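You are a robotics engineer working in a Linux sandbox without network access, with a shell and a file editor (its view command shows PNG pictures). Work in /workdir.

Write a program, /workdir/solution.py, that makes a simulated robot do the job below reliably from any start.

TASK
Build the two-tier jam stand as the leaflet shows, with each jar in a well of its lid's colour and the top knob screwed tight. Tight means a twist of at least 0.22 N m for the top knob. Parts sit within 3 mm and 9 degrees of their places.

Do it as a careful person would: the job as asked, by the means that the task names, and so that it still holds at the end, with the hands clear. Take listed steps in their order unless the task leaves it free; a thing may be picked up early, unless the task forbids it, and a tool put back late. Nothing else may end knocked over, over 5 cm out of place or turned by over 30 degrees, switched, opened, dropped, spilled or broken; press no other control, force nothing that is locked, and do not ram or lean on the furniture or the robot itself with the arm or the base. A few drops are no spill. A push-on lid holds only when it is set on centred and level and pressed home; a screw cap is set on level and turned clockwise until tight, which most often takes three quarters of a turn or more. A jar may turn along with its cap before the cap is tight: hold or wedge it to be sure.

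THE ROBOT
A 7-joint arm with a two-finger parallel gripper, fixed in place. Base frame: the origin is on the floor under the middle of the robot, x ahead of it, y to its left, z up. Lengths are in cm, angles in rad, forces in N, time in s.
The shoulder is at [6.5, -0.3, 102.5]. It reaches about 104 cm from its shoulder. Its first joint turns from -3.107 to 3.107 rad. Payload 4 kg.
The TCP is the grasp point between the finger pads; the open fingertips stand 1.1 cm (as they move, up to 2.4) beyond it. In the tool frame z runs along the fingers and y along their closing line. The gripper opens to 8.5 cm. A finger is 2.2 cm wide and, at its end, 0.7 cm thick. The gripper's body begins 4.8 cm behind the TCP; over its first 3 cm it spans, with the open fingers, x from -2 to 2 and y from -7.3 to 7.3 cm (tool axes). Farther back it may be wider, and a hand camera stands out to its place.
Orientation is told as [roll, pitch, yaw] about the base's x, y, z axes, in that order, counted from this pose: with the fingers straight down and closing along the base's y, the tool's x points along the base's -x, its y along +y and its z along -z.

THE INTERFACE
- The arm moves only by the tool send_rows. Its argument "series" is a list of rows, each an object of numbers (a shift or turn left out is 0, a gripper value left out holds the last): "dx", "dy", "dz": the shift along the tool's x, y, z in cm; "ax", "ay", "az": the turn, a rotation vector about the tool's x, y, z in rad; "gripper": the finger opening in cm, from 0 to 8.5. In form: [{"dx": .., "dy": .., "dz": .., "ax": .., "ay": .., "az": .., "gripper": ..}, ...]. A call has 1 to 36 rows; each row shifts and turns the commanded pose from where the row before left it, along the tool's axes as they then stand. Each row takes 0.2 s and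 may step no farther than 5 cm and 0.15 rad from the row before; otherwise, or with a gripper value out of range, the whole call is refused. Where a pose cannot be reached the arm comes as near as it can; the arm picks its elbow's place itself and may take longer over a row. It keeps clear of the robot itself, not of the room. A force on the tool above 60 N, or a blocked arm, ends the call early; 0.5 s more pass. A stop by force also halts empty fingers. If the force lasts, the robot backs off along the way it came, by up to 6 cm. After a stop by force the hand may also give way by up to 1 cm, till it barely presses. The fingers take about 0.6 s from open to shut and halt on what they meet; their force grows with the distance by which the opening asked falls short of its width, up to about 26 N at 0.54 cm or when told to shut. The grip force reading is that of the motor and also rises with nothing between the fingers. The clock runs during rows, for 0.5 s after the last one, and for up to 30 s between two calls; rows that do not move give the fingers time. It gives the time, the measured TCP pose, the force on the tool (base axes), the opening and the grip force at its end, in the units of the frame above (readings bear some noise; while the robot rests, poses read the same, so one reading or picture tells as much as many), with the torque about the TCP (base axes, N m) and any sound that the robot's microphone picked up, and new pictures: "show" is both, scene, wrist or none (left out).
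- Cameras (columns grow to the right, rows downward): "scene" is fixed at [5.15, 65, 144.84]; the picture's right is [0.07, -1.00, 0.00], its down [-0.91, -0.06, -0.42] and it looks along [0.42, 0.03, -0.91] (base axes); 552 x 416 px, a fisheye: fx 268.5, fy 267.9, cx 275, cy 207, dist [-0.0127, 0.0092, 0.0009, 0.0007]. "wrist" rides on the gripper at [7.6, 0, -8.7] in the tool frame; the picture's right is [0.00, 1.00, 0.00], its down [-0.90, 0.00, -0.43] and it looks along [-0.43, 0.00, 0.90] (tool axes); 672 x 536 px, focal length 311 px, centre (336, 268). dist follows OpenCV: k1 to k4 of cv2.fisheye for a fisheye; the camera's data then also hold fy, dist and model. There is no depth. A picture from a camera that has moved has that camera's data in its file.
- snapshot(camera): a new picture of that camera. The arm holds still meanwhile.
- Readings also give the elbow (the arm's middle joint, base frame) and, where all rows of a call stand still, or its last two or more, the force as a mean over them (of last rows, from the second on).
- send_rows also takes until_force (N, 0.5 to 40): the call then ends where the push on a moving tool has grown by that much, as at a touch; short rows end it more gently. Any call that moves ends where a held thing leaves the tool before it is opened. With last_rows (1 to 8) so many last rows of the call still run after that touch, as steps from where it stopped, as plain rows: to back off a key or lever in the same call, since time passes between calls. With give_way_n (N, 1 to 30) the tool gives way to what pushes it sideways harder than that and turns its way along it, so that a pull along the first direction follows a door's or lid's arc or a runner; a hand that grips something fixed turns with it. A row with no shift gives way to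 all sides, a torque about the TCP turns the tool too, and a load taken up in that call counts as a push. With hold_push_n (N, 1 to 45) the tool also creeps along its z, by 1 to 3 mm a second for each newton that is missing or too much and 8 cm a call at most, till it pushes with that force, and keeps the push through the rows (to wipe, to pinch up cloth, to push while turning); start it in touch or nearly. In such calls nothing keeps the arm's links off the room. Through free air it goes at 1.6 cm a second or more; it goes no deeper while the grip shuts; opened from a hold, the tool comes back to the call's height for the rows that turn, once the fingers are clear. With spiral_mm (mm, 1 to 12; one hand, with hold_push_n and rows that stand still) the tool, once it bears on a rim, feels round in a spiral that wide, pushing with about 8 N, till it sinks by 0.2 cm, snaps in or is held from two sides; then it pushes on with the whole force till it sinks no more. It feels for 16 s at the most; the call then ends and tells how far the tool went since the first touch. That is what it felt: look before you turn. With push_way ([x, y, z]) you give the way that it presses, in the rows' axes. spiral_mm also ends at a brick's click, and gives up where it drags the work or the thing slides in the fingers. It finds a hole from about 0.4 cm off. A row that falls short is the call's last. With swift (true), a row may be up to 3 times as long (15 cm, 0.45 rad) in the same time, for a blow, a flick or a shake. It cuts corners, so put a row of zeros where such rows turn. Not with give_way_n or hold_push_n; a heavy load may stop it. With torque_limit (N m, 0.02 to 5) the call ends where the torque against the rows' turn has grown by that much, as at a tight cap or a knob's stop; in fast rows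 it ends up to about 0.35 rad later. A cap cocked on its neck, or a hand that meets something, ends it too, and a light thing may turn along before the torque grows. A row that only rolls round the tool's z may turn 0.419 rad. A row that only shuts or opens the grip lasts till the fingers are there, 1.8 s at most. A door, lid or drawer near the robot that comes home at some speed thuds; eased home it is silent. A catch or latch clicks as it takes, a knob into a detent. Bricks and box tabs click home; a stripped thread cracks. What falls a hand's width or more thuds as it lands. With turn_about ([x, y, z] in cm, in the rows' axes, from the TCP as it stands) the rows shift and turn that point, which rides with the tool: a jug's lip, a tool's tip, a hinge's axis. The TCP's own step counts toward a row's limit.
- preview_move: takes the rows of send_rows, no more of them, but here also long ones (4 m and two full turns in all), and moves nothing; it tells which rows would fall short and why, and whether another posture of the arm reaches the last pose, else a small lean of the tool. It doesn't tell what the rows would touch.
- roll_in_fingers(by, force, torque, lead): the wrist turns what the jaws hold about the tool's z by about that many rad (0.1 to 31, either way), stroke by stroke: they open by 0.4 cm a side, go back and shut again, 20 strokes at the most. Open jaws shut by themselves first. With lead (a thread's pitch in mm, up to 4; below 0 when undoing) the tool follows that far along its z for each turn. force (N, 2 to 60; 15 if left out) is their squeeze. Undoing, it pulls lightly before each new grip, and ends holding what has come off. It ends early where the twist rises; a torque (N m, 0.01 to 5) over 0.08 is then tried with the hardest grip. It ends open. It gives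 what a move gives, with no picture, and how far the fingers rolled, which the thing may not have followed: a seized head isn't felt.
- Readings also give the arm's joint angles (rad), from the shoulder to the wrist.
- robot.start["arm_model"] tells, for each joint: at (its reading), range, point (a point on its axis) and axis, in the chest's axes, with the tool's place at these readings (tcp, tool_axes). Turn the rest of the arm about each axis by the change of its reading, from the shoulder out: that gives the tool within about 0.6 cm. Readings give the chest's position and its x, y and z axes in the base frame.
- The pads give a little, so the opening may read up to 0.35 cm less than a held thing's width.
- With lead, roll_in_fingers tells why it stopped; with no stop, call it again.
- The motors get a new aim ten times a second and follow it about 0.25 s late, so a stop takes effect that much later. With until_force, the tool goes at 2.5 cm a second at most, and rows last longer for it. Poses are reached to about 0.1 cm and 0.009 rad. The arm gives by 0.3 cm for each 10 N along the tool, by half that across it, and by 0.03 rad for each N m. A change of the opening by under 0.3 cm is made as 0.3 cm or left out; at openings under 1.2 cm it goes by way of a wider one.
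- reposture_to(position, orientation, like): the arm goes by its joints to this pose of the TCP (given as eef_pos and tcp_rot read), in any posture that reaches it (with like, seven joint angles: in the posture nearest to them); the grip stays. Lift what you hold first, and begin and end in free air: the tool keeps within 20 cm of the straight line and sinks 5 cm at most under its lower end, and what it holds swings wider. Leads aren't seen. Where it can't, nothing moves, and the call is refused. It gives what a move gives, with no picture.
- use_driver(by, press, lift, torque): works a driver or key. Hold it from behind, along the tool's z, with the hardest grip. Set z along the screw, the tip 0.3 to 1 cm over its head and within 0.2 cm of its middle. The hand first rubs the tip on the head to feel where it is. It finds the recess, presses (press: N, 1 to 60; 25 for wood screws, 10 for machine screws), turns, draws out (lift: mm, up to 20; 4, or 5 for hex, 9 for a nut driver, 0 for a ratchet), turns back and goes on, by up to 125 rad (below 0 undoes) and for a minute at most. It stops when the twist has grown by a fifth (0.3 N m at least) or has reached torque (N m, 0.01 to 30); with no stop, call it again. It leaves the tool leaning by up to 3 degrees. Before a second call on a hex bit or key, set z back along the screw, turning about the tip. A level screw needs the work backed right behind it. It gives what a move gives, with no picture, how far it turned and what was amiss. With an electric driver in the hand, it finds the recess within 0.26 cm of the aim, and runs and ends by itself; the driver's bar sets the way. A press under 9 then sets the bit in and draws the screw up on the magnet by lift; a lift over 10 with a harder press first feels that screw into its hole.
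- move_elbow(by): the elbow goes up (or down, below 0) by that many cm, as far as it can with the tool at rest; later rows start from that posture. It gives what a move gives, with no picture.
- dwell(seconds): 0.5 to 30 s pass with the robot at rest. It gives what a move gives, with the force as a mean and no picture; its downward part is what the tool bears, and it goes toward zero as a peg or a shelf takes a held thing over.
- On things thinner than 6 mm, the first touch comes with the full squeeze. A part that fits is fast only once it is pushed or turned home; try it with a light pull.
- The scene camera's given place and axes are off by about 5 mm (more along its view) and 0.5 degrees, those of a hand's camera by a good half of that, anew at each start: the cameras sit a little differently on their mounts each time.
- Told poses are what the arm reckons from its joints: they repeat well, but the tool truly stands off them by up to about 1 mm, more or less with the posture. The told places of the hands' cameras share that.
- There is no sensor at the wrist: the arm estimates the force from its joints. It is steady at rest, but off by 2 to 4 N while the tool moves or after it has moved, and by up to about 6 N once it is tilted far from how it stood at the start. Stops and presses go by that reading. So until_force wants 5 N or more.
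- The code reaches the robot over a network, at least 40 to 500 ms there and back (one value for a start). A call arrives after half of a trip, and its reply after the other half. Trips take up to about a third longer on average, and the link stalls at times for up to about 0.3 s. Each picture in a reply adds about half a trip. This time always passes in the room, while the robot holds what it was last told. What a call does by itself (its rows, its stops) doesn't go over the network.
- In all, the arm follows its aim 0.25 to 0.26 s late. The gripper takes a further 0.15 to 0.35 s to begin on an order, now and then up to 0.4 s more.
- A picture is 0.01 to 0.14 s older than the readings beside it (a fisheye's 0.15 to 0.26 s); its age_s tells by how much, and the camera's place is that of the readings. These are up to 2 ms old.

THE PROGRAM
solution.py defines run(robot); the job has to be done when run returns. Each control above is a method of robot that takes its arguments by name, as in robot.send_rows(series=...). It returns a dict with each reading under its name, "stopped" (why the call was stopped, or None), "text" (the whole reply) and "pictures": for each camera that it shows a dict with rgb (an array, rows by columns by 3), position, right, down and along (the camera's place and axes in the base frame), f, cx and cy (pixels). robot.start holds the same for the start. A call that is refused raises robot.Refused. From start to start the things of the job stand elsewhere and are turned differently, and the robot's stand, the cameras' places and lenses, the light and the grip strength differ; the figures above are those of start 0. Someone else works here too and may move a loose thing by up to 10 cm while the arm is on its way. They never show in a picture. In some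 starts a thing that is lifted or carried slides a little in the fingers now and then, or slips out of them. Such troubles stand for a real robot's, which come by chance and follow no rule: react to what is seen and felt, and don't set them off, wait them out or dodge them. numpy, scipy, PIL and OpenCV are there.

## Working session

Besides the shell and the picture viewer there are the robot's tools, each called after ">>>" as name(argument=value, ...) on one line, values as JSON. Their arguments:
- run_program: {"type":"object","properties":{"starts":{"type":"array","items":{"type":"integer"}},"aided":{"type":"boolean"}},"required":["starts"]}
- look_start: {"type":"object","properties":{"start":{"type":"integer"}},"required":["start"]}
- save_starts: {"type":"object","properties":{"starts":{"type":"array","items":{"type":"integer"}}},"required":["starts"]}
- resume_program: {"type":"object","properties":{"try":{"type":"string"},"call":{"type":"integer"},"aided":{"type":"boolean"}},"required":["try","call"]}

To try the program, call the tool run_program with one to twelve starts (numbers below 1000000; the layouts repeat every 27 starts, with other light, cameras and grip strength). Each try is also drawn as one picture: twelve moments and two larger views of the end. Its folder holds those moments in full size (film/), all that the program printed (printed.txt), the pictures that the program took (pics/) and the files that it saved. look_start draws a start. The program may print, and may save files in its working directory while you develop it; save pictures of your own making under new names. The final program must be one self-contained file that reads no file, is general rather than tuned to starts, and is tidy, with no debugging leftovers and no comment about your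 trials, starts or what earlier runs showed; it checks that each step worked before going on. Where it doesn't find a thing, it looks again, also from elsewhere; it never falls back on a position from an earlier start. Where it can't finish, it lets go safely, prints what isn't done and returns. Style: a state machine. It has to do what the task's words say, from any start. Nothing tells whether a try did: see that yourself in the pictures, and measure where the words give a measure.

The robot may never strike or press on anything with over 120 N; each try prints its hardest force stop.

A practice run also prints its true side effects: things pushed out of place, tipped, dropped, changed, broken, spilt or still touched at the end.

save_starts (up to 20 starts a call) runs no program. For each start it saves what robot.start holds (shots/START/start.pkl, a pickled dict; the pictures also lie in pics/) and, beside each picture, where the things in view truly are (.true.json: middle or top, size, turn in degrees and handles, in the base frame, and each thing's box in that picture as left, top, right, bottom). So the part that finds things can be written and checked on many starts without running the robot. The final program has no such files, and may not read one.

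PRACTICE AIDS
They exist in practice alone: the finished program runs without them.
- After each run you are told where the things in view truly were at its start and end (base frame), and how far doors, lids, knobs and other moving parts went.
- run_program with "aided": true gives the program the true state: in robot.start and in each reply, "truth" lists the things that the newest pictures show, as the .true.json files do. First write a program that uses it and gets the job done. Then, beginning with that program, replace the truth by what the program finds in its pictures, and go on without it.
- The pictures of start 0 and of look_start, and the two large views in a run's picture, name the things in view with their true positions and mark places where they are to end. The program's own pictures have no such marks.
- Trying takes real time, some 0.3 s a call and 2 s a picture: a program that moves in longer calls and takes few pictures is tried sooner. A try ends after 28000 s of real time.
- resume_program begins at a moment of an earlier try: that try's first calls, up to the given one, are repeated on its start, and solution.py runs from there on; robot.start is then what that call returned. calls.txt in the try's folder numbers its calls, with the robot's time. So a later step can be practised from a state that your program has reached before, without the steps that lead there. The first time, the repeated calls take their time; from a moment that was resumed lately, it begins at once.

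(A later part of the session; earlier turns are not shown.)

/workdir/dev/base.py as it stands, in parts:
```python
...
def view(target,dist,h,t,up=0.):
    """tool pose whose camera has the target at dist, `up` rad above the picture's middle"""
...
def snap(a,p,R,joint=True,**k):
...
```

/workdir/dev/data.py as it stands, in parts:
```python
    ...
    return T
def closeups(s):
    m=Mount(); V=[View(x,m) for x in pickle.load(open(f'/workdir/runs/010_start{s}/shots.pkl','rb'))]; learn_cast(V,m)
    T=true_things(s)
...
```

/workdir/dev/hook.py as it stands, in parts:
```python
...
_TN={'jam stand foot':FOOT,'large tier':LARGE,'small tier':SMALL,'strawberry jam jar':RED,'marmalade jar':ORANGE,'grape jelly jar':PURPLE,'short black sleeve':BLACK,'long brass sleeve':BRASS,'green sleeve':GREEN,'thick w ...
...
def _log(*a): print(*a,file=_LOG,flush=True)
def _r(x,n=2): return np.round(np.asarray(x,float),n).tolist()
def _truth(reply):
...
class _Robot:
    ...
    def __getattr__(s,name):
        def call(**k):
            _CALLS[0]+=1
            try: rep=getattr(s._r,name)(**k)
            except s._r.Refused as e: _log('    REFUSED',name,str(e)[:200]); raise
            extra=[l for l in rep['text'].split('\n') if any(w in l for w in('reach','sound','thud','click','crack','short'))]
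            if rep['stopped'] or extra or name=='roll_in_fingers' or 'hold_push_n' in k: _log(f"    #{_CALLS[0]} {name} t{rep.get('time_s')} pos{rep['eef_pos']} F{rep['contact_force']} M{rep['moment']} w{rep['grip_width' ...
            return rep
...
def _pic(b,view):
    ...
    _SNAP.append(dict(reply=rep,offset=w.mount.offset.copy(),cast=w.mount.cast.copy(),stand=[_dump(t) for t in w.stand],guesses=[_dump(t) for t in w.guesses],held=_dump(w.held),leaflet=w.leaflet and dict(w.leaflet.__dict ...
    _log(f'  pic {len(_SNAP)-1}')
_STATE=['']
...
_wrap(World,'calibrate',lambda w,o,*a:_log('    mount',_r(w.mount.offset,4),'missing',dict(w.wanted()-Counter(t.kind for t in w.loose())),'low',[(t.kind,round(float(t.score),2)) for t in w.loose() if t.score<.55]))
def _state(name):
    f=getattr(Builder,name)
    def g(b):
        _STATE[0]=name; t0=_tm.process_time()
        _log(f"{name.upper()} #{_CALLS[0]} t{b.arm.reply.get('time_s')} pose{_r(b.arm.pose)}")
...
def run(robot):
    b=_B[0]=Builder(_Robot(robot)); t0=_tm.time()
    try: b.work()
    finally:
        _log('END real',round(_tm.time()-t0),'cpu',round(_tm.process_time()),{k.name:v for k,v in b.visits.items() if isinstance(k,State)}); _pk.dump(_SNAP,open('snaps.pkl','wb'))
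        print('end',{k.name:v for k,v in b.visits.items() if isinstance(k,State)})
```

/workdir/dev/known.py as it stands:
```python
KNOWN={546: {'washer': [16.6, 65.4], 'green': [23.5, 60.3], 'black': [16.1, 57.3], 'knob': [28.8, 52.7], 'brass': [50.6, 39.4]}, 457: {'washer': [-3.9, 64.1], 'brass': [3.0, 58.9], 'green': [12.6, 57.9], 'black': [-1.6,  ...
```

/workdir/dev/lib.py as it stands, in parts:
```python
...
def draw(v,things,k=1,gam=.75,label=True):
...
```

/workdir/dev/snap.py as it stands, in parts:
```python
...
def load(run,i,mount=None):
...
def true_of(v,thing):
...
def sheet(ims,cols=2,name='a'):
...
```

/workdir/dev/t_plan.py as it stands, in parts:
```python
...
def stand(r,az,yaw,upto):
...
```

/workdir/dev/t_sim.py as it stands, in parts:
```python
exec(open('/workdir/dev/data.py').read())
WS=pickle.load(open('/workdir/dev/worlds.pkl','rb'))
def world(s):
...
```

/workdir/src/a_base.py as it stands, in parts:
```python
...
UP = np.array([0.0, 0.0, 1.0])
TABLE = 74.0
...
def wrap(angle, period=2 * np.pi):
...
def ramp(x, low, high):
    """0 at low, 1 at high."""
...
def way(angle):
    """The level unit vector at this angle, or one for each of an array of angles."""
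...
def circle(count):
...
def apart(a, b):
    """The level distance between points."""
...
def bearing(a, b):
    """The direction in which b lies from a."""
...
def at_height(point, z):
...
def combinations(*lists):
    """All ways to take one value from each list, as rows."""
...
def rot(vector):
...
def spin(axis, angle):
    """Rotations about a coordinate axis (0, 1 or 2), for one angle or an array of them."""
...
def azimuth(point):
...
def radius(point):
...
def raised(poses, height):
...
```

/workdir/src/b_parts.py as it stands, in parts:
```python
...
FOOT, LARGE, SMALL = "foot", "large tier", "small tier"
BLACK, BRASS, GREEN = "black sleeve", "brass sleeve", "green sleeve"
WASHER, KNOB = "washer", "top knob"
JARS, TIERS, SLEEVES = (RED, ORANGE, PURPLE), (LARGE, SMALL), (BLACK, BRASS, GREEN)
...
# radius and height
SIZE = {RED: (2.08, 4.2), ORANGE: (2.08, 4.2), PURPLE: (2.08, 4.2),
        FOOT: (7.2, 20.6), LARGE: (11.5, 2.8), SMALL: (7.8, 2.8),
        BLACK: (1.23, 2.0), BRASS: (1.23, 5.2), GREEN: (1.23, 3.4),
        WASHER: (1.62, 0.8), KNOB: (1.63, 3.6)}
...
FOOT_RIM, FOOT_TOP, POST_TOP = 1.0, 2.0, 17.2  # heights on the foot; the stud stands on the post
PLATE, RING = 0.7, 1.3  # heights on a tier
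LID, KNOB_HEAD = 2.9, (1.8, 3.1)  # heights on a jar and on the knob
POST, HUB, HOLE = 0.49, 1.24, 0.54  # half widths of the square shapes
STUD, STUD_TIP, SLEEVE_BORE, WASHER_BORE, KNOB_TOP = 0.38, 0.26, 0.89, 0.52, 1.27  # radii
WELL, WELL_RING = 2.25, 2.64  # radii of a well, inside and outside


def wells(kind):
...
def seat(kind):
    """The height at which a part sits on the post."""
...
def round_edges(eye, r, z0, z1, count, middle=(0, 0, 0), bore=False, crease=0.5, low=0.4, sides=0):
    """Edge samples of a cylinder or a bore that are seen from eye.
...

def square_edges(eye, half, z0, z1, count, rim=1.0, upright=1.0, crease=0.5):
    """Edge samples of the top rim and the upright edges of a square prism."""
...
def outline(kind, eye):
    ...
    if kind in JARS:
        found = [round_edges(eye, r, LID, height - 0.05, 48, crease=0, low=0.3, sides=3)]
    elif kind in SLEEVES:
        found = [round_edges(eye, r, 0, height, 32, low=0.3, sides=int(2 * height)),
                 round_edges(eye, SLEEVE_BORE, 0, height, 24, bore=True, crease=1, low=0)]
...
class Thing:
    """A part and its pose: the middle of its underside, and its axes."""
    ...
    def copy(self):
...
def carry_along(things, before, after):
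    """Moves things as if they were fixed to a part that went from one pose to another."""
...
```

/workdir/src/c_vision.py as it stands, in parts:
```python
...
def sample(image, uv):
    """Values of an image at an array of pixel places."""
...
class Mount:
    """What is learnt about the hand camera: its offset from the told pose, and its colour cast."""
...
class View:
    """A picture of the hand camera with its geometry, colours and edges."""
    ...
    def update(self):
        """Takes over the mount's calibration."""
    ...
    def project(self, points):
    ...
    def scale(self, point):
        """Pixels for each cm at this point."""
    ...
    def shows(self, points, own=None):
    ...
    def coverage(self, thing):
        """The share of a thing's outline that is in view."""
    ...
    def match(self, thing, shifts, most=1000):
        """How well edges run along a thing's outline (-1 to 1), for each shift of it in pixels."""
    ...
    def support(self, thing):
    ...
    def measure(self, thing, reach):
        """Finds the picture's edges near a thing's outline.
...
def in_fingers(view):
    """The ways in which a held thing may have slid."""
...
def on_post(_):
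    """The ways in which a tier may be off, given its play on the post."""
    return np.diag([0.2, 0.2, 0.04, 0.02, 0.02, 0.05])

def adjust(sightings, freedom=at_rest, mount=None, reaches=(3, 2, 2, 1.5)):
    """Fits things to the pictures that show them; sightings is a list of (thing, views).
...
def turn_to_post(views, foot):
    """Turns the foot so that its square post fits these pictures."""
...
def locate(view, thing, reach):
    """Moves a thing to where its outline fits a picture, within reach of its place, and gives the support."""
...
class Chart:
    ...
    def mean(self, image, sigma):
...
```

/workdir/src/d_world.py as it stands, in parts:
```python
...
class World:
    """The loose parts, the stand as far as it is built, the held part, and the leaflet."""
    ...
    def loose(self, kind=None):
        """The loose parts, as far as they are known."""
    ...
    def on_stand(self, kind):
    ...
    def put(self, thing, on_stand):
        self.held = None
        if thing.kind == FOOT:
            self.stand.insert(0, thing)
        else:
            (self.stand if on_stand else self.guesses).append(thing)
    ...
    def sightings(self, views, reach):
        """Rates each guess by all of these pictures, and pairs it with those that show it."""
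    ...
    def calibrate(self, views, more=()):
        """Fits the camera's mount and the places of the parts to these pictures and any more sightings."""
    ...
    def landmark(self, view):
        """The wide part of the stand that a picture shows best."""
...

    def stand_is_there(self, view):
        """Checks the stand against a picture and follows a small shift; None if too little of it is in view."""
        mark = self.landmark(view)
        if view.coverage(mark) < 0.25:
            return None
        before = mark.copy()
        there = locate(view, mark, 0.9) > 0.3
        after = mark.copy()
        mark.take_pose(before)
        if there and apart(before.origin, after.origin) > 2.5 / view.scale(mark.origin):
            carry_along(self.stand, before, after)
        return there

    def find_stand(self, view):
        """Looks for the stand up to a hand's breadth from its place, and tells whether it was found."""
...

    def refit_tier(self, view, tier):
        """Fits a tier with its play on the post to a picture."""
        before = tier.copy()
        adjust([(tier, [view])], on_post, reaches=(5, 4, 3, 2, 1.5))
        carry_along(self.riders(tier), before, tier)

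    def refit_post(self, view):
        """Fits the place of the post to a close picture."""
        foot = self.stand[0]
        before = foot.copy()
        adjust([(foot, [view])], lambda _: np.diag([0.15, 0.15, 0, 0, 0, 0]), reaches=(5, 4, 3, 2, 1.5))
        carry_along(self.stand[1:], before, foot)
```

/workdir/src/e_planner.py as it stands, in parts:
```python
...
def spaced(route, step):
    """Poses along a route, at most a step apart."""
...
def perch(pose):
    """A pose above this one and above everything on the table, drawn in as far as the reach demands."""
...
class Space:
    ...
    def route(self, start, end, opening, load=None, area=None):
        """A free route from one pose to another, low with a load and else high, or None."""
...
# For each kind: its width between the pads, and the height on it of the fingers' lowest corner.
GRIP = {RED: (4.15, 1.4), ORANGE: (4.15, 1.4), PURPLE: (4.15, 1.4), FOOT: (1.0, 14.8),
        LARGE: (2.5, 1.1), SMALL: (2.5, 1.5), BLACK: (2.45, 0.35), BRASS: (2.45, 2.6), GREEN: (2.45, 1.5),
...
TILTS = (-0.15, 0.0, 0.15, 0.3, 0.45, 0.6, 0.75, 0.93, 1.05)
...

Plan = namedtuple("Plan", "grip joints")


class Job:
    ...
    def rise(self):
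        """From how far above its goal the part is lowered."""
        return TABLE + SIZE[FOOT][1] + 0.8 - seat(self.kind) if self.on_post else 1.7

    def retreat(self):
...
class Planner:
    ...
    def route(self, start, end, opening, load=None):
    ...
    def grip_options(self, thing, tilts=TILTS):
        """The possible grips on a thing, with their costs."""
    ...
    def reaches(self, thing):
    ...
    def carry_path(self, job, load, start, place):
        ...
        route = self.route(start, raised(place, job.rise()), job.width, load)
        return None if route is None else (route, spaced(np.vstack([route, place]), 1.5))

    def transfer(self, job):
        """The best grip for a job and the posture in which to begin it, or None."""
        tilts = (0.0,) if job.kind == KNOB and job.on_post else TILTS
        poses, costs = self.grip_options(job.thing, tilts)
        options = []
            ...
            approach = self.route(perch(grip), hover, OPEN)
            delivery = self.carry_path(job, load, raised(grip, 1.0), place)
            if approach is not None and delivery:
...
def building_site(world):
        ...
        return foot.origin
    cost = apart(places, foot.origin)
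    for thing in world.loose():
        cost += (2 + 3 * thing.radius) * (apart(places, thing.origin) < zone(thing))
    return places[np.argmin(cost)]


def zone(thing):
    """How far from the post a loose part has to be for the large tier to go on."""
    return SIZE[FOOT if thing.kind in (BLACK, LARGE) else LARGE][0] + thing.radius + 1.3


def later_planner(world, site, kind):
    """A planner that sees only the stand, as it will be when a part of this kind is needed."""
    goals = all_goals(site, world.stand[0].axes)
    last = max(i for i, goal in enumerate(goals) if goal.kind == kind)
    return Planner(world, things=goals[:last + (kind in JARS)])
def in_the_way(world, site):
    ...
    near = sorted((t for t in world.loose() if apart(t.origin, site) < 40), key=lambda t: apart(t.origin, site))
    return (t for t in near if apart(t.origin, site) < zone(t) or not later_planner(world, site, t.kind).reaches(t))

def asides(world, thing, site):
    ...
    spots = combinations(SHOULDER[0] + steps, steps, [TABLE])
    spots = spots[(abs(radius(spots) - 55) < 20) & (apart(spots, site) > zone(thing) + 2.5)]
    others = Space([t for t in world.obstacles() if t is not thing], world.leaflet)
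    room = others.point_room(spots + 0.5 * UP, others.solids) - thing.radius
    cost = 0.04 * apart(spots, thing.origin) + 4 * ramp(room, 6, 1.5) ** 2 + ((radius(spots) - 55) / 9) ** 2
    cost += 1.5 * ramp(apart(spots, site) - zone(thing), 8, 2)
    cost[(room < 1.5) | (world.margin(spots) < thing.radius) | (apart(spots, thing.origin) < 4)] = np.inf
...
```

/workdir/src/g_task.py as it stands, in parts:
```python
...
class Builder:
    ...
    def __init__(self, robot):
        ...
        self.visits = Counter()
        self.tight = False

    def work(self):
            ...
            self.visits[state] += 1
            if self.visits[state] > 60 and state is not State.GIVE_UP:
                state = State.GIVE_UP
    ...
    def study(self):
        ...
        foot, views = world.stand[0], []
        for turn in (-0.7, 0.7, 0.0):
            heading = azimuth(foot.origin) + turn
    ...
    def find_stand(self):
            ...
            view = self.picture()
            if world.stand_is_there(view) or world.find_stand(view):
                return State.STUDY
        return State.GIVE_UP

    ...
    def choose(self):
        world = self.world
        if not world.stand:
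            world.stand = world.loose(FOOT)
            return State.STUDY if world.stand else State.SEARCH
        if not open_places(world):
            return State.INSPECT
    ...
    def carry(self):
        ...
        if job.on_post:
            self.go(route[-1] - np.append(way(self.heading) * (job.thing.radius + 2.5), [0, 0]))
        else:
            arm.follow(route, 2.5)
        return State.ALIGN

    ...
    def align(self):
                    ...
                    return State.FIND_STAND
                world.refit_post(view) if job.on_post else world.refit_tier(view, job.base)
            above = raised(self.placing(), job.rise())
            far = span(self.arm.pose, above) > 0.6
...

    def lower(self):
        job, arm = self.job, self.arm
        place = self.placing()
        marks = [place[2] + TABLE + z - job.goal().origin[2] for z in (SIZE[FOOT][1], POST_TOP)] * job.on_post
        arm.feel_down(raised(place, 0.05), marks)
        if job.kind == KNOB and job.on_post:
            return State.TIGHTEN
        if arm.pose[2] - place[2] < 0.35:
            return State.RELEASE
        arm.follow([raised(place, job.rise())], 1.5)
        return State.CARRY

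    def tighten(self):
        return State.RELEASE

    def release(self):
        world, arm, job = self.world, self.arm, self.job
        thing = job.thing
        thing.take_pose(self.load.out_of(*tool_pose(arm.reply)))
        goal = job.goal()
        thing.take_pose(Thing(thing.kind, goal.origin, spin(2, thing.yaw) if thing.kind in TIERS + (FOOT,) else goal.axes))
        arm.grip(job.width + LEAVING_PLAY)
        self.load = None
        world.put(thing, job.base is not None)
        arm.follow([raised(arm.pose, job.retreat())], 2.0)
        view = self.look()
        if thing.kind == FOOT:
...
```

View /workdir/pics/a.png

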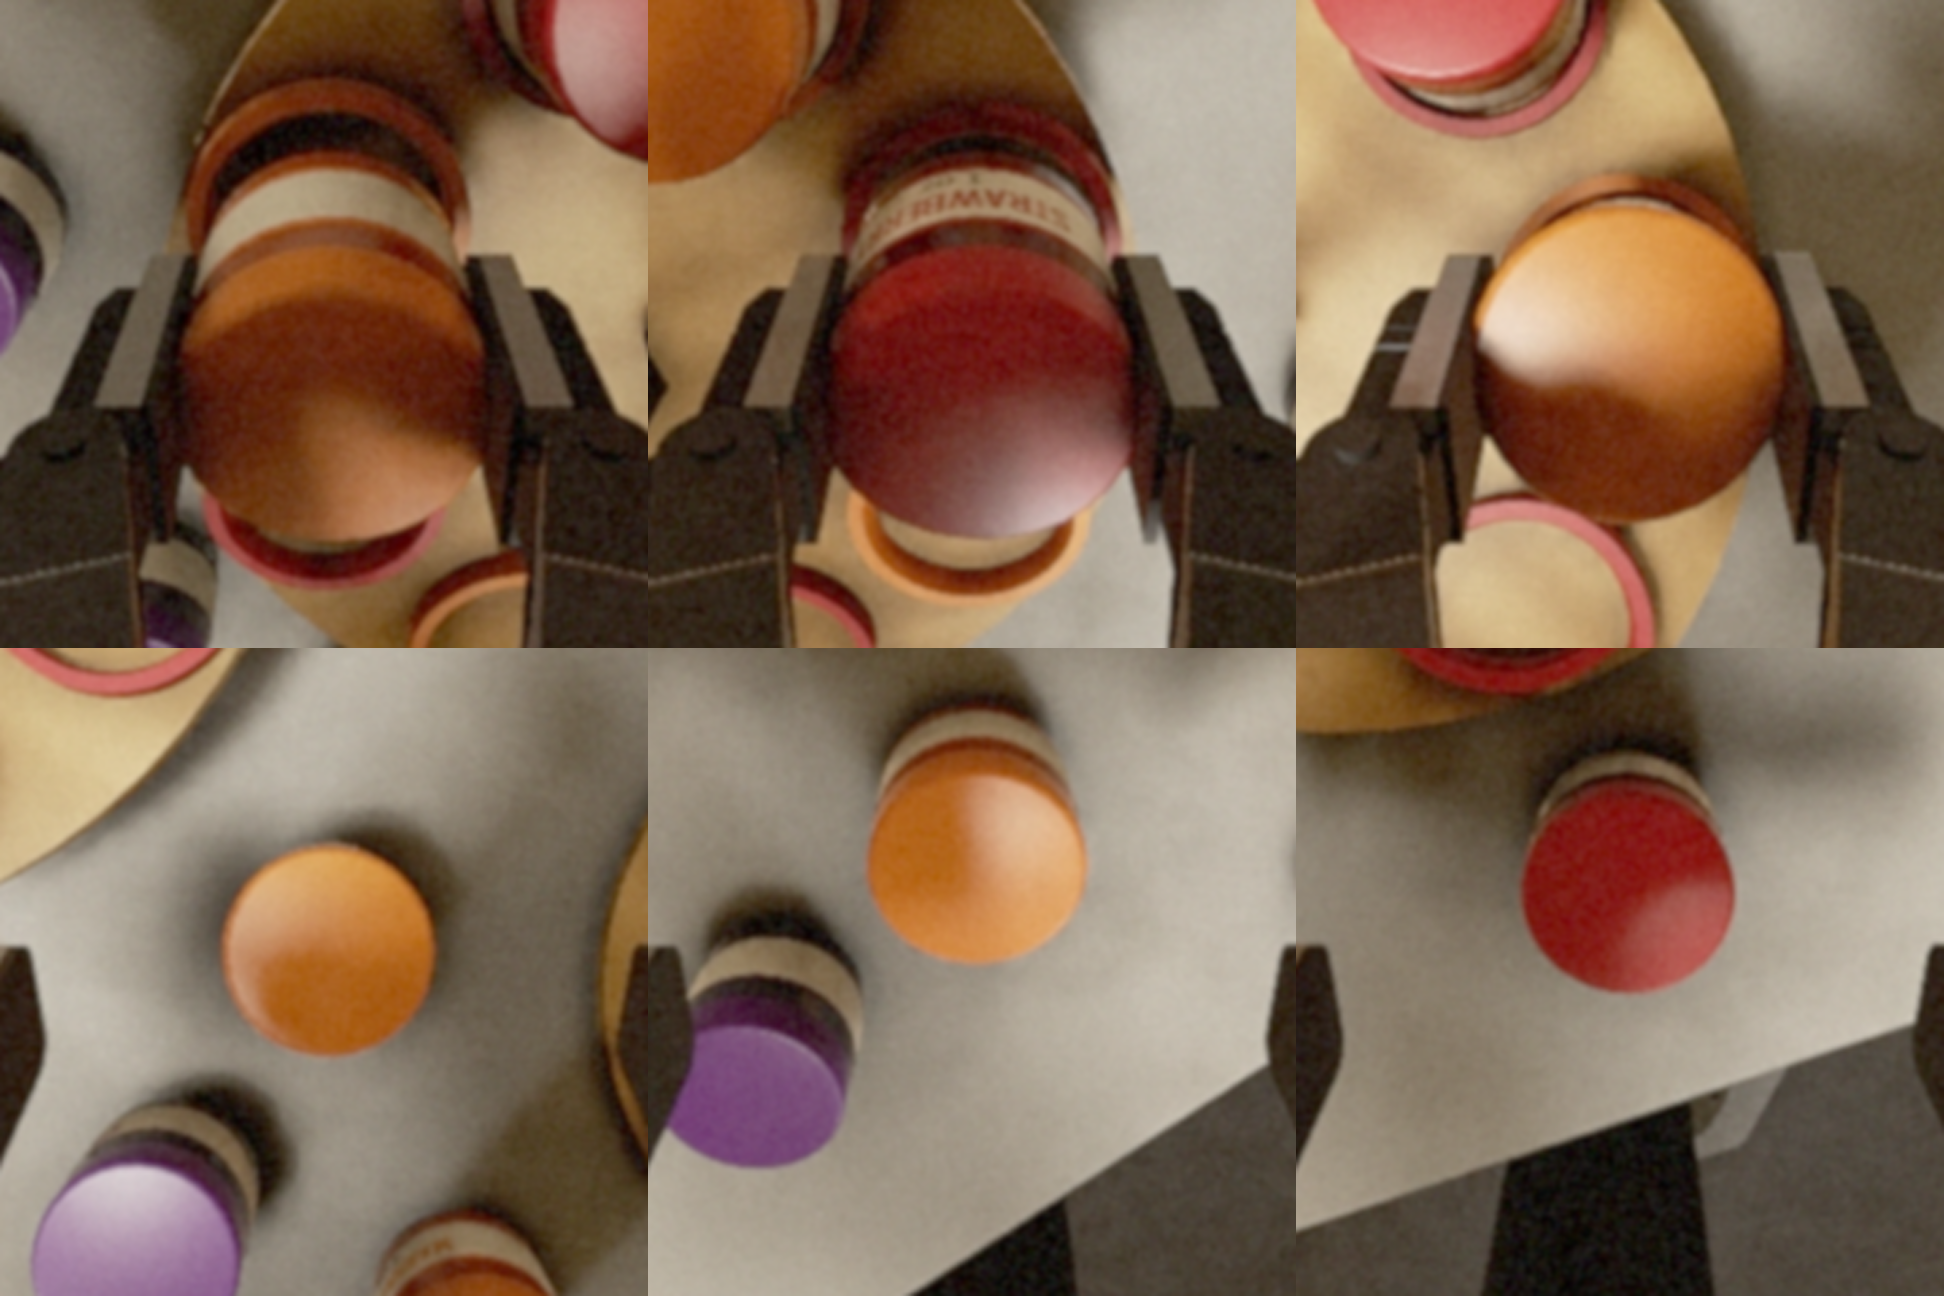

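```bash
cd /workdir && cat > /tmp/t.py <<'EOF'
__name__='x'
exec(open('/workdir/dev/snap.py').read())
zs=np.arange(-.2,4.4,.05); prof={r:[] for r in (1.9,2.0,2.08)}; ang=[]; sides=[]
for run,n in (('014_start1',42),('014_start0',31)):
  for i in range(12,n):
    w,v=load(run,i)
    for t in w.loose():
        if t.kind in JARS and v.scale(t.middle)>10 and v.coverage(t)>.95:
            if locate(v,t,.5)<.6: continue
            b=bearing(t.origin,v.eye); el=np.arctan2(apart(t.origin,v.eye),v.eye[2]-76)
            if el<.45: continue
            ang.append(el)
            for r in prof:
                P=t.origin+r*way(b+np.linspace(-.5,.5,15))[None]+zs[:,None,None]*UP
                if not v.shows(P).all(): continue
                c=sample(v.colour,v.project(P)); prof[r].append(np.append(np.median(c[...,2],1)/np.median(c[20:45,:,2]),el))
            # label width
            rs=np.arange(1.6,2.4,.02)
            for s in (-1,1):
                a=b+s*np.arccos(2/apart(t.origin,v.eye)); P=t.origin+rs[:,None,None]*way(a)+np.linspace(.7,1.5,6)[None,:,None]*UP
                sides.append(sample(v.colour,v.project(P)).mean((1,2)))
print(len(ang),np.round(np.percentile(ang,[10,50,90]),2))
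for r,p in prof.items():
    p=np.array(p); e=p[:,-1]; p=p[:,:-1]; d=np.diff(p,axis=1); zc=zs[1:]-.025
    lo=zc[np.argmax(d*(zc<1.2)*(zc>.1),1)]; hi=zc[np.argmin(d*(zc>1.5)*(zc<3.2),1)]
    print(r,len(p),'low',np.polyfit(1/np.tan(e),lo,1).round(2),np.median(lo).round(2),lo.std().round(2),'high',np.polyfit(1/np.tan(e),hi,1).round(2),np.median(hi).round(2),hi.std().round(2))
print(np.column_stack([zs,np.median(np.array(prof[2.0])[:,:-1],0)])[::2].round(2).T)
EOF
python /tmp/t.py
```

```text
4 [0.7  0.75 0.78]
1.9 2 low [-0.5   1.24] 0.67 0.05 high [-0.76  3.05] 2.2 0.07
2.0 2 low [-0.25  1.08] 0.8 0.03 high [-0.5   2.89] 2.32 0.05
2.08 2 low [0.   0.92] 0.92 0.0 high [-0.5   2.99] 2.42 0.05
[[-0.2  -0.1  -0.    0.1   0.2   0.3   0.4   0.5   0.6   0.7   0.8   0.9
   1.    1.1   1.2   1.3   1.4   1.5   1.6   1.7   1.8   1.9   2.    2.1
   2.2   2.3   2.4   2.5   2.6   2.7   2.8   2.9   3.    3.1   3.2   3.3
   3.4   3.5   3.6   3.7   3.8   3.9   4.    4.1   4.2   4.3 ]
 [ 0.68  0.63  0.54  0.4   0.24  0.14  0.1   0.11  0.16  0.28  0.53  0.81
   0.98  1.01  1.    1.    1.02  1.04  1.03  1.04  1.06  1.06  1.06  1.06
   1.    0.76  0.45  0.22  0.12  0.11  0.09  0.08  0.1   0.15  0.22  0.26
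   0.28  0.29  0.3   0.3   0.31  0.32  0.36  0.51  0.66  0.64]]
```

```bash
cd /workdir && python - <<'EOF'
p='/workdir/src/b_parts.py'; s=open(p).read()
s=s.replace('''def square_edges(''','''def wall_edge(eye, r, z, count, weight):
    """Edge samples of a line round a cylinder's wall, where it faces the eye well."""
    out = circle(count)
    out = out[out @ eye - r > 0.3 * abs(eye[2] - z)]
    return np.column_stack([r * out + z * UP, np.cross(UP, out), np.full(len(out), weight)])


def square_edges(''')
s=s.replace('''        found = [round_edges(eye, r, LID, height - 0.05, 48, crease=0, low=0.3, sides=3)]
''','''        found = [round_edges(eye, r, LID, height - 0.05, 48, crease=0, low=0.3, sides=3)]
        found += [wall_edge(eye, GLASS, z, 48, 0.7) for z in LABEL]
''')
s=s.replace("LID, KNOB_HEAD = 2.9, (1.8, 3.1)  # heights","LID, LABEL, KNOB_HEAD = 2.9, (0.8, 2.35), (1.8, 3.1)  # heights")
s=s.replace("STUD, STUD_TIP, SLEEVE_BORE, WASHER_BORE, KNOB_TOP = 0.38, 0.26, 0.89, 0.52, 1.27  # radii","GLASS, STUD, STUD_TIP, SLEEVE_BORE, WASHER_BORE, KNOB_TOP = 2.0, 0.38, 0.26, 0.89, 0.52, 1.27  # radii")
open(p,'w').write(s)
EOF
cat > dev/t_shape.py <<'EOF'
__name__='x'
exec(open('/workdir/dev/snap.py').read())
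def report(pairs,kinds):
    G={}
    for t,V in pairs:
        if t.kind not in kinds: continue
        for v in V:
            P,gap,gr,w=v.measure(t,3)
            L=(P-t.origin)@t.axes; r=np.hypot(L[:,0],L[:,1]); rad=(L*[1,1,0]/r[:,None])@t.axes.T
            for k in range(len(P)): G.setdefault((round(r[k],2),round(L[k,2],2)),[]).append((gr[k]@rad[k],gr[k]@t.axes[:,2],gap[k],w[k]))
    for key,a in sorted(G.items()):
        a=np.array(a)
        if len(a)<60: continue
        x=np.zeros(2)
        for _ in range(5):
            w=a[:,3]/(1+((a[:,2]-a[:,:2]@x)/.7)**2); N=a[:,:2].T@(a[:,:2]*w[:,None]); x=np.linalg.solve(N+np.eye(2),a[:,:2].T@(a[:,2]*w))
        print(key,len(a),'-> r %.3f z %.3f'%(key[0]+x[0],key[1]+x[1]),'sd',np.sqrt(np.diag(np.linalg.inv(N+np.eye(2)))).round(3),'rms %.2f'%np.sqrt(np.average((a[:,2]-a[:,:2]@x)**2,weights=w)))
def runpairs(run,idx,offset=None):
    w,_=load(run,idx[-1]); V=[load(run,i,w.mount)[1] for i in idx]
    for v in V: v.blockers=[]
    w.guesses=[t for t in w.loose() if t.kind in JARS or t.kind in TIERS]; w.stand=[]; w.held=None
    w.calibrate(V); print(run,w.mount.offset.round(4)); return w.sightings(V,.4)
if 1:
    pairs=[]
    for s in (0,7,15):
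        m,V,T=(lambda d:(exec(open('/workdir/dev/data.py').read(),d),d['closeups'](s))[1])({})
        m2=Mount(); m2.cast=m.cast; V=[View(x,m2) for x in pickle.load(open(f'/workdir/runs/010_start{s}/shots.pkl','rb'))][4 if s==7 else 0:]
        w=World(); w.mount=m2; w.guesses=[Thing(t.kind,t.origin,t.axes,.8) for t in T]; w.calibrate(V); pairs+=w.sightings(V,.4)
    pairs+=runpairs('014_start1',list(range(0,28)))
    report(pairs,JARS)
EOF
python dev/t_shape.py
```

```text
014_start1 [ 0.0719  0.2334 -0.2603 -0.0043 -0.0033  0.0019]
(np.float64(2.0), np.float64(0.8)) 3869 -> r 2.041 z 0.870 sd [0.007 0.011] rms 0.31
(np.float64(2.0), np.float64(2.35)) 4027 -> r 2.070 z 2.489 sd [0.006 0.01 ] rms 0.30
(np.float64(2.08), np.float64(2.9)) 6240 -> r 2.055 z 2.503 sd [0.005 0.011] rms 0.42
(np.float64(2.08), np.float64(3.11)) 552 -> r 2.056 z 3.110 sd [0.005 1.   ] rms 0.37
(np.float64(2.08), np.float64(3.53)) 553 -> r 2.065 z 3.530 sd [0.005 1.   ] rms 0.32
(np.float64(2.08), np.float64(3.94)) 548 -> r 2.071 z 3.940 sd [0.004 1.   ] rms 0.29
(np.float64(2.08), np.float64(4.15)) 7663 -> r 2.063 z 4.152 sd [0.002 0.004] rms 0.29
```

```bash
cd /workdir && sed -i 's/= 2.9, (0.8, 2.35), (1.8, 3.1)/= 3.2, (0.87, 2.47), (1.8, 3.1)/; s/KNOB_TOP = 2.0, 0.38/KNOB_TOP = 2.05, 0.38/; s/(2.08, 4.2)/(2.07, 4.2)/g' src/b_parts.py && sed -i 's/    report(pairs,JARS)/    report(pairs,JARS); report(pairs,(LARGE,)); print(); report(pairs,(KNOB,)); print(); report(pairs,(WASHER,)); print(); report(pairs,SLEEVES); print(); report(pairs,(FOOT,))/; s/print(key,len(a)/print(np.array(key),len(a)/; s/if len(a)<60/if len(a)<150/' dev/t_shape.py && python dev/t_shape.py | awk 'length($0)<5 || $0 !~ /^\[ *([6-9]|10)\.[0-9]+ +(1.3|0.7)/'
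```

```text
014_start1 [ 0.0681  0.2269 -0.2545 -0.0043 -0.0032  0.0017]
[2.05 0.87] 3864 -> r 2.054 z 0.886 sd [0.007 0.011] rms 0.31
[2.05 2.47] 4023 -> r 2.082 z 2.502 sd [0.006 0.01 ] rms 0.29
[2.07 3.2 ] 6482 -> r 2.099 z 3.238 sd [0.006 0.01 ] rms 0.69
[2.07 3.36] 553 -> r 2.062 z 3.360 sd [0.005 1.   ] rms 0.33
[2.07 3.67] 551 -> r 2.069 z 3.670 sd [0.005 1.   ] rms 0.30
[2.07 3.99] 549 -> r 2.071 z 3.990 sd [0.004 1.   ] rms 0.29
[2.07 4.15] 7664 -> r 2.061 z 4.150 sd [0.002 0.004] rms 0.29
[0.58 2.8 ] 248 -> r 0.556 z 2.810 sd [0.007 0.01 ] rms 0.34
[1.3 2.8] 244 -> r 1.298 z 2.770 sd [0.009 0.012] rms 0.37
[1.47 2.8 ] 243 -> r 1.467 z 2.773 sd [0.01  0.013] rms 0.38
[11.5  0.7] 1779 -> r 11.489 z 0.693 sd [0.004 0.007] rms 0.50

[1.27 3.6 ] 156 -> r 1.262 z 3.551 sd [0.007 0.021] rms 0.55
[1.63 1.8 ] 209 -> r 1.632 z 1.811 sd [0.014 0.041] rms 0.47
[1.63 3.1 ] 401 -> r 1.640 z 3.102 sd [0.006 0.017] rms 0.40

[0.52 0.8 ] 367 -> r 0.489 z 0.835 sd [0.005 0.014] rms 0.51
[1.62 0.8 ] 1242 -> r 1.631 z 0.839 sd [0.002 0.007] rms 0.31

[0.89 2.  ] 629 -> r 0.859 z 2.004 sd [0.004 0.01 ] rms 0.45
[0.89 3.4 ] 597 -> r 0.862 z 3.414 sd [0.003 0.009] rms 0.38
[0.89 5.2 ] 335 -> r 0.868 z 5.187 sd [0.004 0.021] rms 0.40
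[1.23 0.  ] 773 -> r 1.228 z 0.048 sd [0.01  0.028] rms 0.40
[1.23 2.  ] 816 -> r 1.244 z 1.965 sd [0.003 0.01 ] rms 0.33
[1.23 3.4 ] 790 -> r 1.244 z 3.366 sd [0.004 0.009] rms 0.32
[1.23 5.2 ] 442 -> r 1.241 z 5.154 sd [0.005 0.021] rms 0.30

[ 0.26 20.6 ] 200 -> r 0.292 z 20.573 sd [0.007 0.013] rms 0.57
[7.2 0. ] 565 -> r 7.210 z 0.405 sd [0.014 0.052] rms 0.38
[7.2 1. ] 1351 -> r 7.158 z 1.070 sd [0.005 0.011] rms 0.33
```

```bash
cd /workdir && python - <<'EOF'
def sub(p,a,b,n=1):
    p='/workdir/'+p; s=open(p).read(); assert a in s,(p,a); open(p,'w').write(s.replace(a,b))
def between(p,a,b,new):
    p='/workdir/'+p; s=open(p).read(); i=s.index(a); j=s.index(b,i) if b else len(s); open(p,'w').write(s[:i]+new+s[j:])
sub('src/b_parts.py','(0.87, 2.47)','(0.89, 2.49)'); sub('src/b_parts.py','KNOB_TOP = 2.05, 0.38, 0.26, 0.89, 0.52','KNOB_TOP = 2.06, 0.38, 0.28, 0.87, 0.5')
sub('src/b_parts.py','crease=0, low=0.3, sides=3)]\n        found +=','crease=0, low=0.15, sides=3)]\n        found +=')
between('src/d_world.py','    def stand_is_there','    def find_stand','''    def stand_is_there(self, view):
        """Whether a picture shows the stand in its place; None if too little of it is in view."""
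        mark = self.landmark(view)
        if view.coverage(mark) < 0.25:
            return None
        steps = np.linspace(-0.5, 0.5, 13) * view.scale(mark.origin)
        if mark.kind in TIERS:
            self.refit_tier(view, mark)
        return bool(view.match(mark, combinations(steps, steps), 150).max() > 0.28)

''')
between('src/d_world.py','    def refit_tier','    def refit_post','''    def refit_tier(self, view, tier):
        """Fits a tier, which has play on the post and tips toward its jars, to a picture."""
        before, riders = tier.copy(), self.riders(tier)
        burden = sum((jar.origin - tier.origin for jar in riders), np.zeros(3)) * [1, 1, 0]
        tipped = rot(TIER_PLAY * np.cross(UP, burden) / max(np.linalg.norm(burden), 12))
        tier.origin = at_height(self.stand[0].origin, seat(tier.kind))
        fits = []
        for turn in np.linspace(-0.1, 0.1, 11):
            tier.axes = tipped @ spin(2, before.yaw + turn)
            fits.append((view.match(tier, combinations(*[(-2, 0, 2)] * 2)).max() - abs(turn) / 2, turn, tier.axes))
        tier.axes = max(fits)[2]
        adjust([(tier, [view])], on_post, reaches=(4, 3, 2, 1.5))
        carry_along(riders, before, tier)

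''')
sub('src/b_parts.py','WELL, WELL_RING = 2.25, 2.64  # radii of a well, inside and outside\n','WELL, WELL_RING = 2.25, 2.64  # radii of a well, inside and outside\nTIER_PLAY = 0.035  # the angle by which a tier can tip on the post\n')
sub('src/c_vision.py','np.diag([0.2, 0.2, 0.04, 0.02, 0.02, 0.05])','np.diag([0.1, 0.1, 0.03, 0.015, 0.015, 0.03])')
sub('src/e_planner.py','FOOT: (1.0, 14.8)','FOOT: (1.0, 6.5)')
sub('src/e_planner.py','''        return TABLE + SIZE[FOOT][1] + 0.8 - seat(self.kind) if self.on_post else 1.7
''','''        if self.on_post:
            return TABLE + SIZE[FOOT][1] + 0.8 - seat(self.kind)
        return LIFT if self.kind == FOOT else 1.7

    def tilts(self):
        """The hand's tilts that suit: the post has to pass the hand, and the knob is turned from above."""
        if self.kind == FOOT:
            return TILTS[-2:]
        return (0.0,) if self.kind == KNOB and self.on_post else TILTS
''')
sub('src/e_planner.py','''        tilts = (0.0,) if job.kind == KNOB and job.on_post else TILTS
        poses, costs = self.grip_options(job.thing, tilts)''','''        poses, costs = self.grip_options(job.thing, job.tilts())''')
sub('src/e_planner.py','raised(grip, 1.0)','raised(grip, LIFT)')
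sub('src/e_planner.py','\nPlan = namedtuple','LIFT = 1.0  # how far a part is raised before it is carried off\n\nPlan = namedtuple')
sub('src/e_planner.py','''        return None if route is None else (route, spaced(np.vstack([route, place]), 1.5))''','''        if route is None or (job.kind == FOOT and np.ptp(route[:, 2]) > 1):  # the foot is too heavy to lift high
            return None
        return route, spaced(np.vstack([route, place]), 1.5)''')
between('src/e_planner.py','    cost = apart(places, foot.origin)\n','def later_planner','''    cost = apart(places, foot.origin)
    for thing in world.loose():
        cost += (2 + 3 * thing.radius) * hinders(thing, thing.origin, foot, places)
    return places[np.argmin(cost)]


def hinders(thing, spot, foot, site):
    """Whether a part at a spot is in the way of the foot going to its site, or of the large tier there."""
    path = np.linspace(foot.origin, site, 8, axis=-2)
    passed = apart(np.asarray(spot)[..., None, :], path).min(-1) < foot.radius + thing.radius + 1.5
    covered = apart(spot, site) < SIZE[LARGE][0] + thing.radius + 1.3
    return (passed & (apart(site, foot.origin) > 0.5)) | (covered & (thing.kind not in (BLACK, LARGE)))


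''')
sub('src/e_planner.py','''    return (t for t in near if apart(t.origin, site) < zone(t) or not later_planner(world, site, t.kind).reaches(t))''','''    return (t for t in near if hinders(t, t.origin, world.stand[0], site)
            or not later_planner(world, site, t.kind).reaches(t))''')
sub('src/e_planner.py','''    spots = spots[(abs(radius(spots) - 55) < 20) & (apart(spots, site) > zone(thing) + 2.5)]
''','''    beside = apart(spots, site) - SIZE[LARGE][0] - thing.radius
    fit = (abs(radius(spots) - 55) < 20) & (beside > 3.5) & ~hinders(thing, spots, world.stand[0], site)
    spots, beside = spots[fit], beside[fit]
''')
sub('src/e_planner.py','1.5 * ramp(apart(spots, site) - zone(thing), 8, 2)','1.5 * ramp(beside, 9, 3)')

between('src/g_task.py','        for turn in (-0.7, 0.7, 0.0):','    def find_stand','''        for turn, height, tilt in ((-0.7, 97.0, 0.93), (0.7, 97.0, 0.93), (0.0, 102.0, 0.6)):
            heading = azimuth(foot.origin) + turn
            pose = np.array([*at_height(foot.origin - 8 * way(heading), height), heading, tilt])
            if not views:
                self.swing(perch(pose))
            self.go(pose)
            views.append(self.look())
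            if world.stand_is_there(views[-1]) is False:
                return State.FIND_STAND
        before = foot.copy()
        if self.views:
            world.calibrate(self.views + views, [(foot, views)])
        adjust([(foot, views)], reaches=(5, 3, 2, 1.5))
        carry_along(world.stand[1:], before, foot)
        if not world.on_stand(LARGE):
            turn_to_post(views, foot)
        self.views, self.studied = [], True
        return State.CHOOSE

''')
sub('src/g_task.py','''            if world.stand_is_there(view) or world.find_stand(view):
                return State.STUDY
''','''            if world.stand_is_there(view):
                self.doubted = True
                return State.CARRY if self.load else State.CHOOSE
            if world.find_stand(view):
                self.studied = False
                return State.CARRY if self.load else State.CHOOSE
''')
sub('src/g_task.py','''        if not world.stand:
            world.stand = world.loose(FOOT)
            return State.STUDY if world.stand else State.SEARCH
''','''        world.stand = world.stand or world.loose(FOOT)
        if not world.stand:
            return State.SEARCH
        if not self.studied:
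            return State.STUDY
''')
sub('src/g_task.py','        self.tight = False\n','        self.studied = self.tight = False\n')
sub('src/g_task.py','self.visits[state] > 60','self.visits[state] > (8 if state in (State.STUDY, State.FIND_STAND) else 40)')
sub('src/g_task.py','raised(grip, 1.0)','raised(grip, LIFT)')
sub('src/g_task.py','''            self.go(route[-1] - np.append(way(self.heading) * (job.thing.radius + 2.5), [0, 0]))
        else:
            arm.follow(route, 2.5)
        return State.ALIGN''','''            self.go(route[-1] - np.append(way(self.heading) * (1.45 * job.thing.radius + 2.4), [0, 0]))
        else:
            arm.follow(route, 2.5)
        return State.LOWER if job.kind == FOOT else State.ALIGN''')
sub('src/g_task.py','''                world.refit_post(view) if job.on_post else world.refit_tier(view, job.base)
''','''                world.refit_post(view) if job.on_post else world.refit_tier(view, job.base)
''')
between('src/g_task.py','    def lower(self)','    def release','''    def lower(self):
        job, arm = self.job, self.arm
        place, goal = self.placing(), job.goal()
        marks = [place[2] + TABLE + z - goal.origin[2] for z in (SIZE[FOOT][1], POST_TOP)] * job.on_post
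        if job.base and job.base.kind in TIERS:
            lowest = job.base.origin[2] + PLATE - TIER_PLAY * apart(goal.origin, job.base.origin)
            place = raised(place, lowest - goal.origin[2])
        touched = arm.feel_down(raised(place, 0.03), marks)
        if job.kind == KNOB and job.on_post:
            return State.TIGHTEN
        if not touched or not job.base or arm.pose[2] - place[2] < (0.6 if job.on_post else 0.25):
            return State.RELEASE
        arm.follow([raised(place, job.rise())], 1.5)
        return State.CARRY

    def tighten(self):
        for _ in range(6):
            reply = self.robot.roll_in_fingers(by=12.0, lead=1.25, torque=TIGHT, force=25)
            self.arm.read(reply, True)
            self.picture()
        self.load = None
        self.world.put(self.job.thing, True)
        self.arm.grip(6)
        return State.INSPECT

''')
sub('src/g_task.py','''        if thing.kind == FOOT:
            return State.STUDY
        return State.CHOOSE''','''        self.studied &= thing.kind != FOOT
        return State.CHOOSE''')
# hook: state dumps for resuming
sub('dev/hook.py','''            _CALLS[0]+=1
            try: rep=getattr(s._r,name)(**k)
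            except s._r.Refused as e: _log('    REFUSED',name,str(e)[:200]); raise
''','''            try: rep=getattr(s._r,name)(**k)
            except s._r.Refused as e: _log('    REFUSED',name,str(e)[:200]); raise
            _CALLS[0]+=1
''')
sub('dev/hook.py','''        _STATE[0]=name; t0''','''        _save(b,name); _STATE[0]=name; t0''')
sub('dev/hook.py','''def _state(name):''','''import io as _io
_SAVED={}; _RESUME=None
class _P(_pk.Pickler):
    def persistent_id(s,o): return o.__name__ if isinstance(o,type) and globals().get(o.__name__) is o and o is not Counter else None
class _U(_pk.Unpickler):
    def persistent_load(s,n): return globals()[n]
def _save(b,name):
    d={k:v for k,v in b.__dict__.items() if k not in('robot','arm','views','visits','plan')}; d['plan']=b.plan and tuple(b.plan); d['aim']=(b.arm.point,b.arm.axes)
    f=_io.BytesIO(); _P(f).dump(d); _SAVED[_CALLS[0],name]=f.getvalue()
def _restore(b,run,call,name):
    d=_U(_io.BytesIO(_pk.load(open(f'/workdir/runs/{run}/states.pkl','rb'))[call,name])).load()
    b.arm.point,b.arm.axes=d.pop('aim'); d['plan']=d['plan'] and Plan(*d['plan']); b.__dict__.update(d); _CALLS[0]=call
    Builder.survey=lambda b: State[name.upper()]
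def _state(name):''')
sub('dev/hook.py','''    try: b.work()
    finally:
''','''    if _RESUME: _restore(b,*_RESUME)
    try: b.work()
    finally:
        _pk.dump(_SAVED,open('states.pkl','wb'))
''')
sub('dev/hook.py',"""    _log(f'  pic {len(_SNAP)-1}')""","""    _log(f'  pic {len(_SNAP)-1}',[(t['centre'],t['yaw'],t.get('tilt')) for t in _truth(rep) if _TN[t['name']] in (KNOB,FOOT)] if _STATE[0]=='tighten' else '')""")
EOF
cat > /tmp/t.py <<'EOF'
__name__='x'
exec(open('/workdir/dev/snap.py').read())
for i in (28,29,33,37,38,42,43):
    w,v=load('014_start1',i); h=w.held; t=true_of(v,h); e0=h.middle-t['centre']
    adjust([(h,[v])],in_fingers(v),reaches=(10,7,5,3,2,1.5))
    T=w.on_stand(LARGE); w.stand[0].origin[:2]=55.0,22.18; r=w.stand_is_there(v); w.refit_tier(v,T); tt=true_of(v,T)
    print(i,e0.round(2),(h.middle-t['centre']).round(2),t['tilt'],round(np.degrees(h.lean),1),round(v.support(h),2),'| tier',r,(T.middle-tt['centre']).round(2),tt['tilt'],round(np.degrees(T.lean),1),round(np.degrees(wrap(T.yaw-np.radians(tt['yaw']),np.pi/2)),1),round(v.support(T),2))
EOF
python /tmp/t.py; python dev/t_sim.py 7 2
```

```text
28 [ 0.05 -0.03 -0.01] [ 0.22 -0.07  0.3 ] 0 5.0 0.87 | tier None [ 0.08 -0.14  0.  ] 0 0.7 0.4 0.56
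29 [ 0.13 -0.07  0.26] [ 0.19 -0.04  0.36] 3 2.6 0.94 | tier None [ 0.12 -0.13 -0.01] 0 0.9 1.6 0.55
33 [ 0.01 -0.08 -0.02] [ 0.11 -0.06  0.06] 0 0.3 0.83 | tier True [ 0.11 -0.08  0.03] 1 0.8 -0.5 0.63
37 [ 0.03 -0.07 -0.03] [ 0.15 -0.1   0.15] 0 0.4 0.76 | tier True [ 0.06 -0.11 -0.  ] 2 0.9 -0.1 0.64
38 [ 0.16 -0.02  0.21] [ 0.15 -0.04  0.12] 6 5.0 0.76 | tier True [ 0.09 -0.12  0.02] 2 1.3 -0.3 0.64
42 [-0.04 -0.02  0.05] [ 0.14 -0.06  0.15] 0 0.6 0.83 | tier True [ 0.08 -0.1   0.  ] 2 1.6 0.2 0.66
43 [ 0.18 -0.1   0.18] [ 0.06 -0.11  0.11] 5 4.0 0.83 | tier True [ 0.05 -0.07  0.01] 2 1.9 0.2 0.67
7 foot r 72 missing {}
   *bra(r60 h0.0 t0.30 0s) *red(r58 h-0.3 t0.15 0s) *pur(r53 h0.0 t0.30 0s) *foo(r72 h0.3 t0.93 1s) bla(r58 h-0.5 t0.93 1s) lar(r79 h-0.2 t0.93 1s) ora(r55 h0.0 t0.15 0s) red(r56 h0.8 t0.15 0s) ora(r72 h-0.3 t0.45 1s) red(r56 h0.0 t0.00 0s) red(r61 h0.0 t0.30 0s) ora(r62 h0.0 t0.30 0s) red(r71 h0.3 t0.30 0s) ora(r92 h0.0 t1.05 1s) bra(r50 h-0.5 t0.60 0s) sma(r88 h0.0 t0.75 0s) pur(r49 h0.3 t0.15 0s) pur(r65 h-0.3 t0.15 0s) pur(r71 h-0.3 t0.30 0s) pur(r67 h0.0 t0.30 0s) gre(r63 h-0.3 t0.60 0s) was(r67 h0.0 t0.30 0s) top(r57 h0.0 t0.00 0s) 8
2 foot r 66 missing {}
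   *pur(r49 h0.5 t0.00 0s) *red(r51 h-0.3 t0.30 0s) *foo(r66 h-0.2 t0.93 1s) bla(r63 h-0.8 t0.93 1s) lar(r89 h0.7 t1.05 1s) red(r65 h0.0 t0.15 0s) ora(r43 h-0.5 t0.30 0s) ora(r47 h0.0 t0.00 0s) red(r35 h0.0 t0.00 0s) red(r34 h0.0 t0.00 0s) ora(r43 h-0.0 t0.15 0s) ora(r65 h0.0 t0.30 0s) red(r46 h0.3 t0.00 0s) bra(r53 h-0.0 t0.60 0s) sma(r58 h-0.3 t0.60 0s) pur(r45 h0.0 t0.15 0s) pur(r43 h0.3 t0.15 0s) pur(r53 h0.3 t0.00 0s) pur(r52 h0.0 t0.30 0s) gre(r56 h-0.5 t0.75 1s) was(r57 h0.0 t0.30 0s) top(r33 h0.0 t0.00 0s) 7
```

```bash
cd /workdir && cat > /tmp/t.py <<'EOF'
__name__='x'
exec(open('/workdir/dev/snap.py').read())
out=[]
for fit in (0,1):
  for i in (28,37,42):
    w,v=load('014_start1',i); h=w.held
    if fit: adjust([(h,[v])],in_fingers(v),reaches=(10,7,5,3,2,1.5))
    im=draw(v,[h],k=3,gam=.5,label=False); out.append(im[230*3:430*3,236*3:436*3])
sheet(out,3)
EOF
python /tmp/t.py
```

```text
(no output)
```

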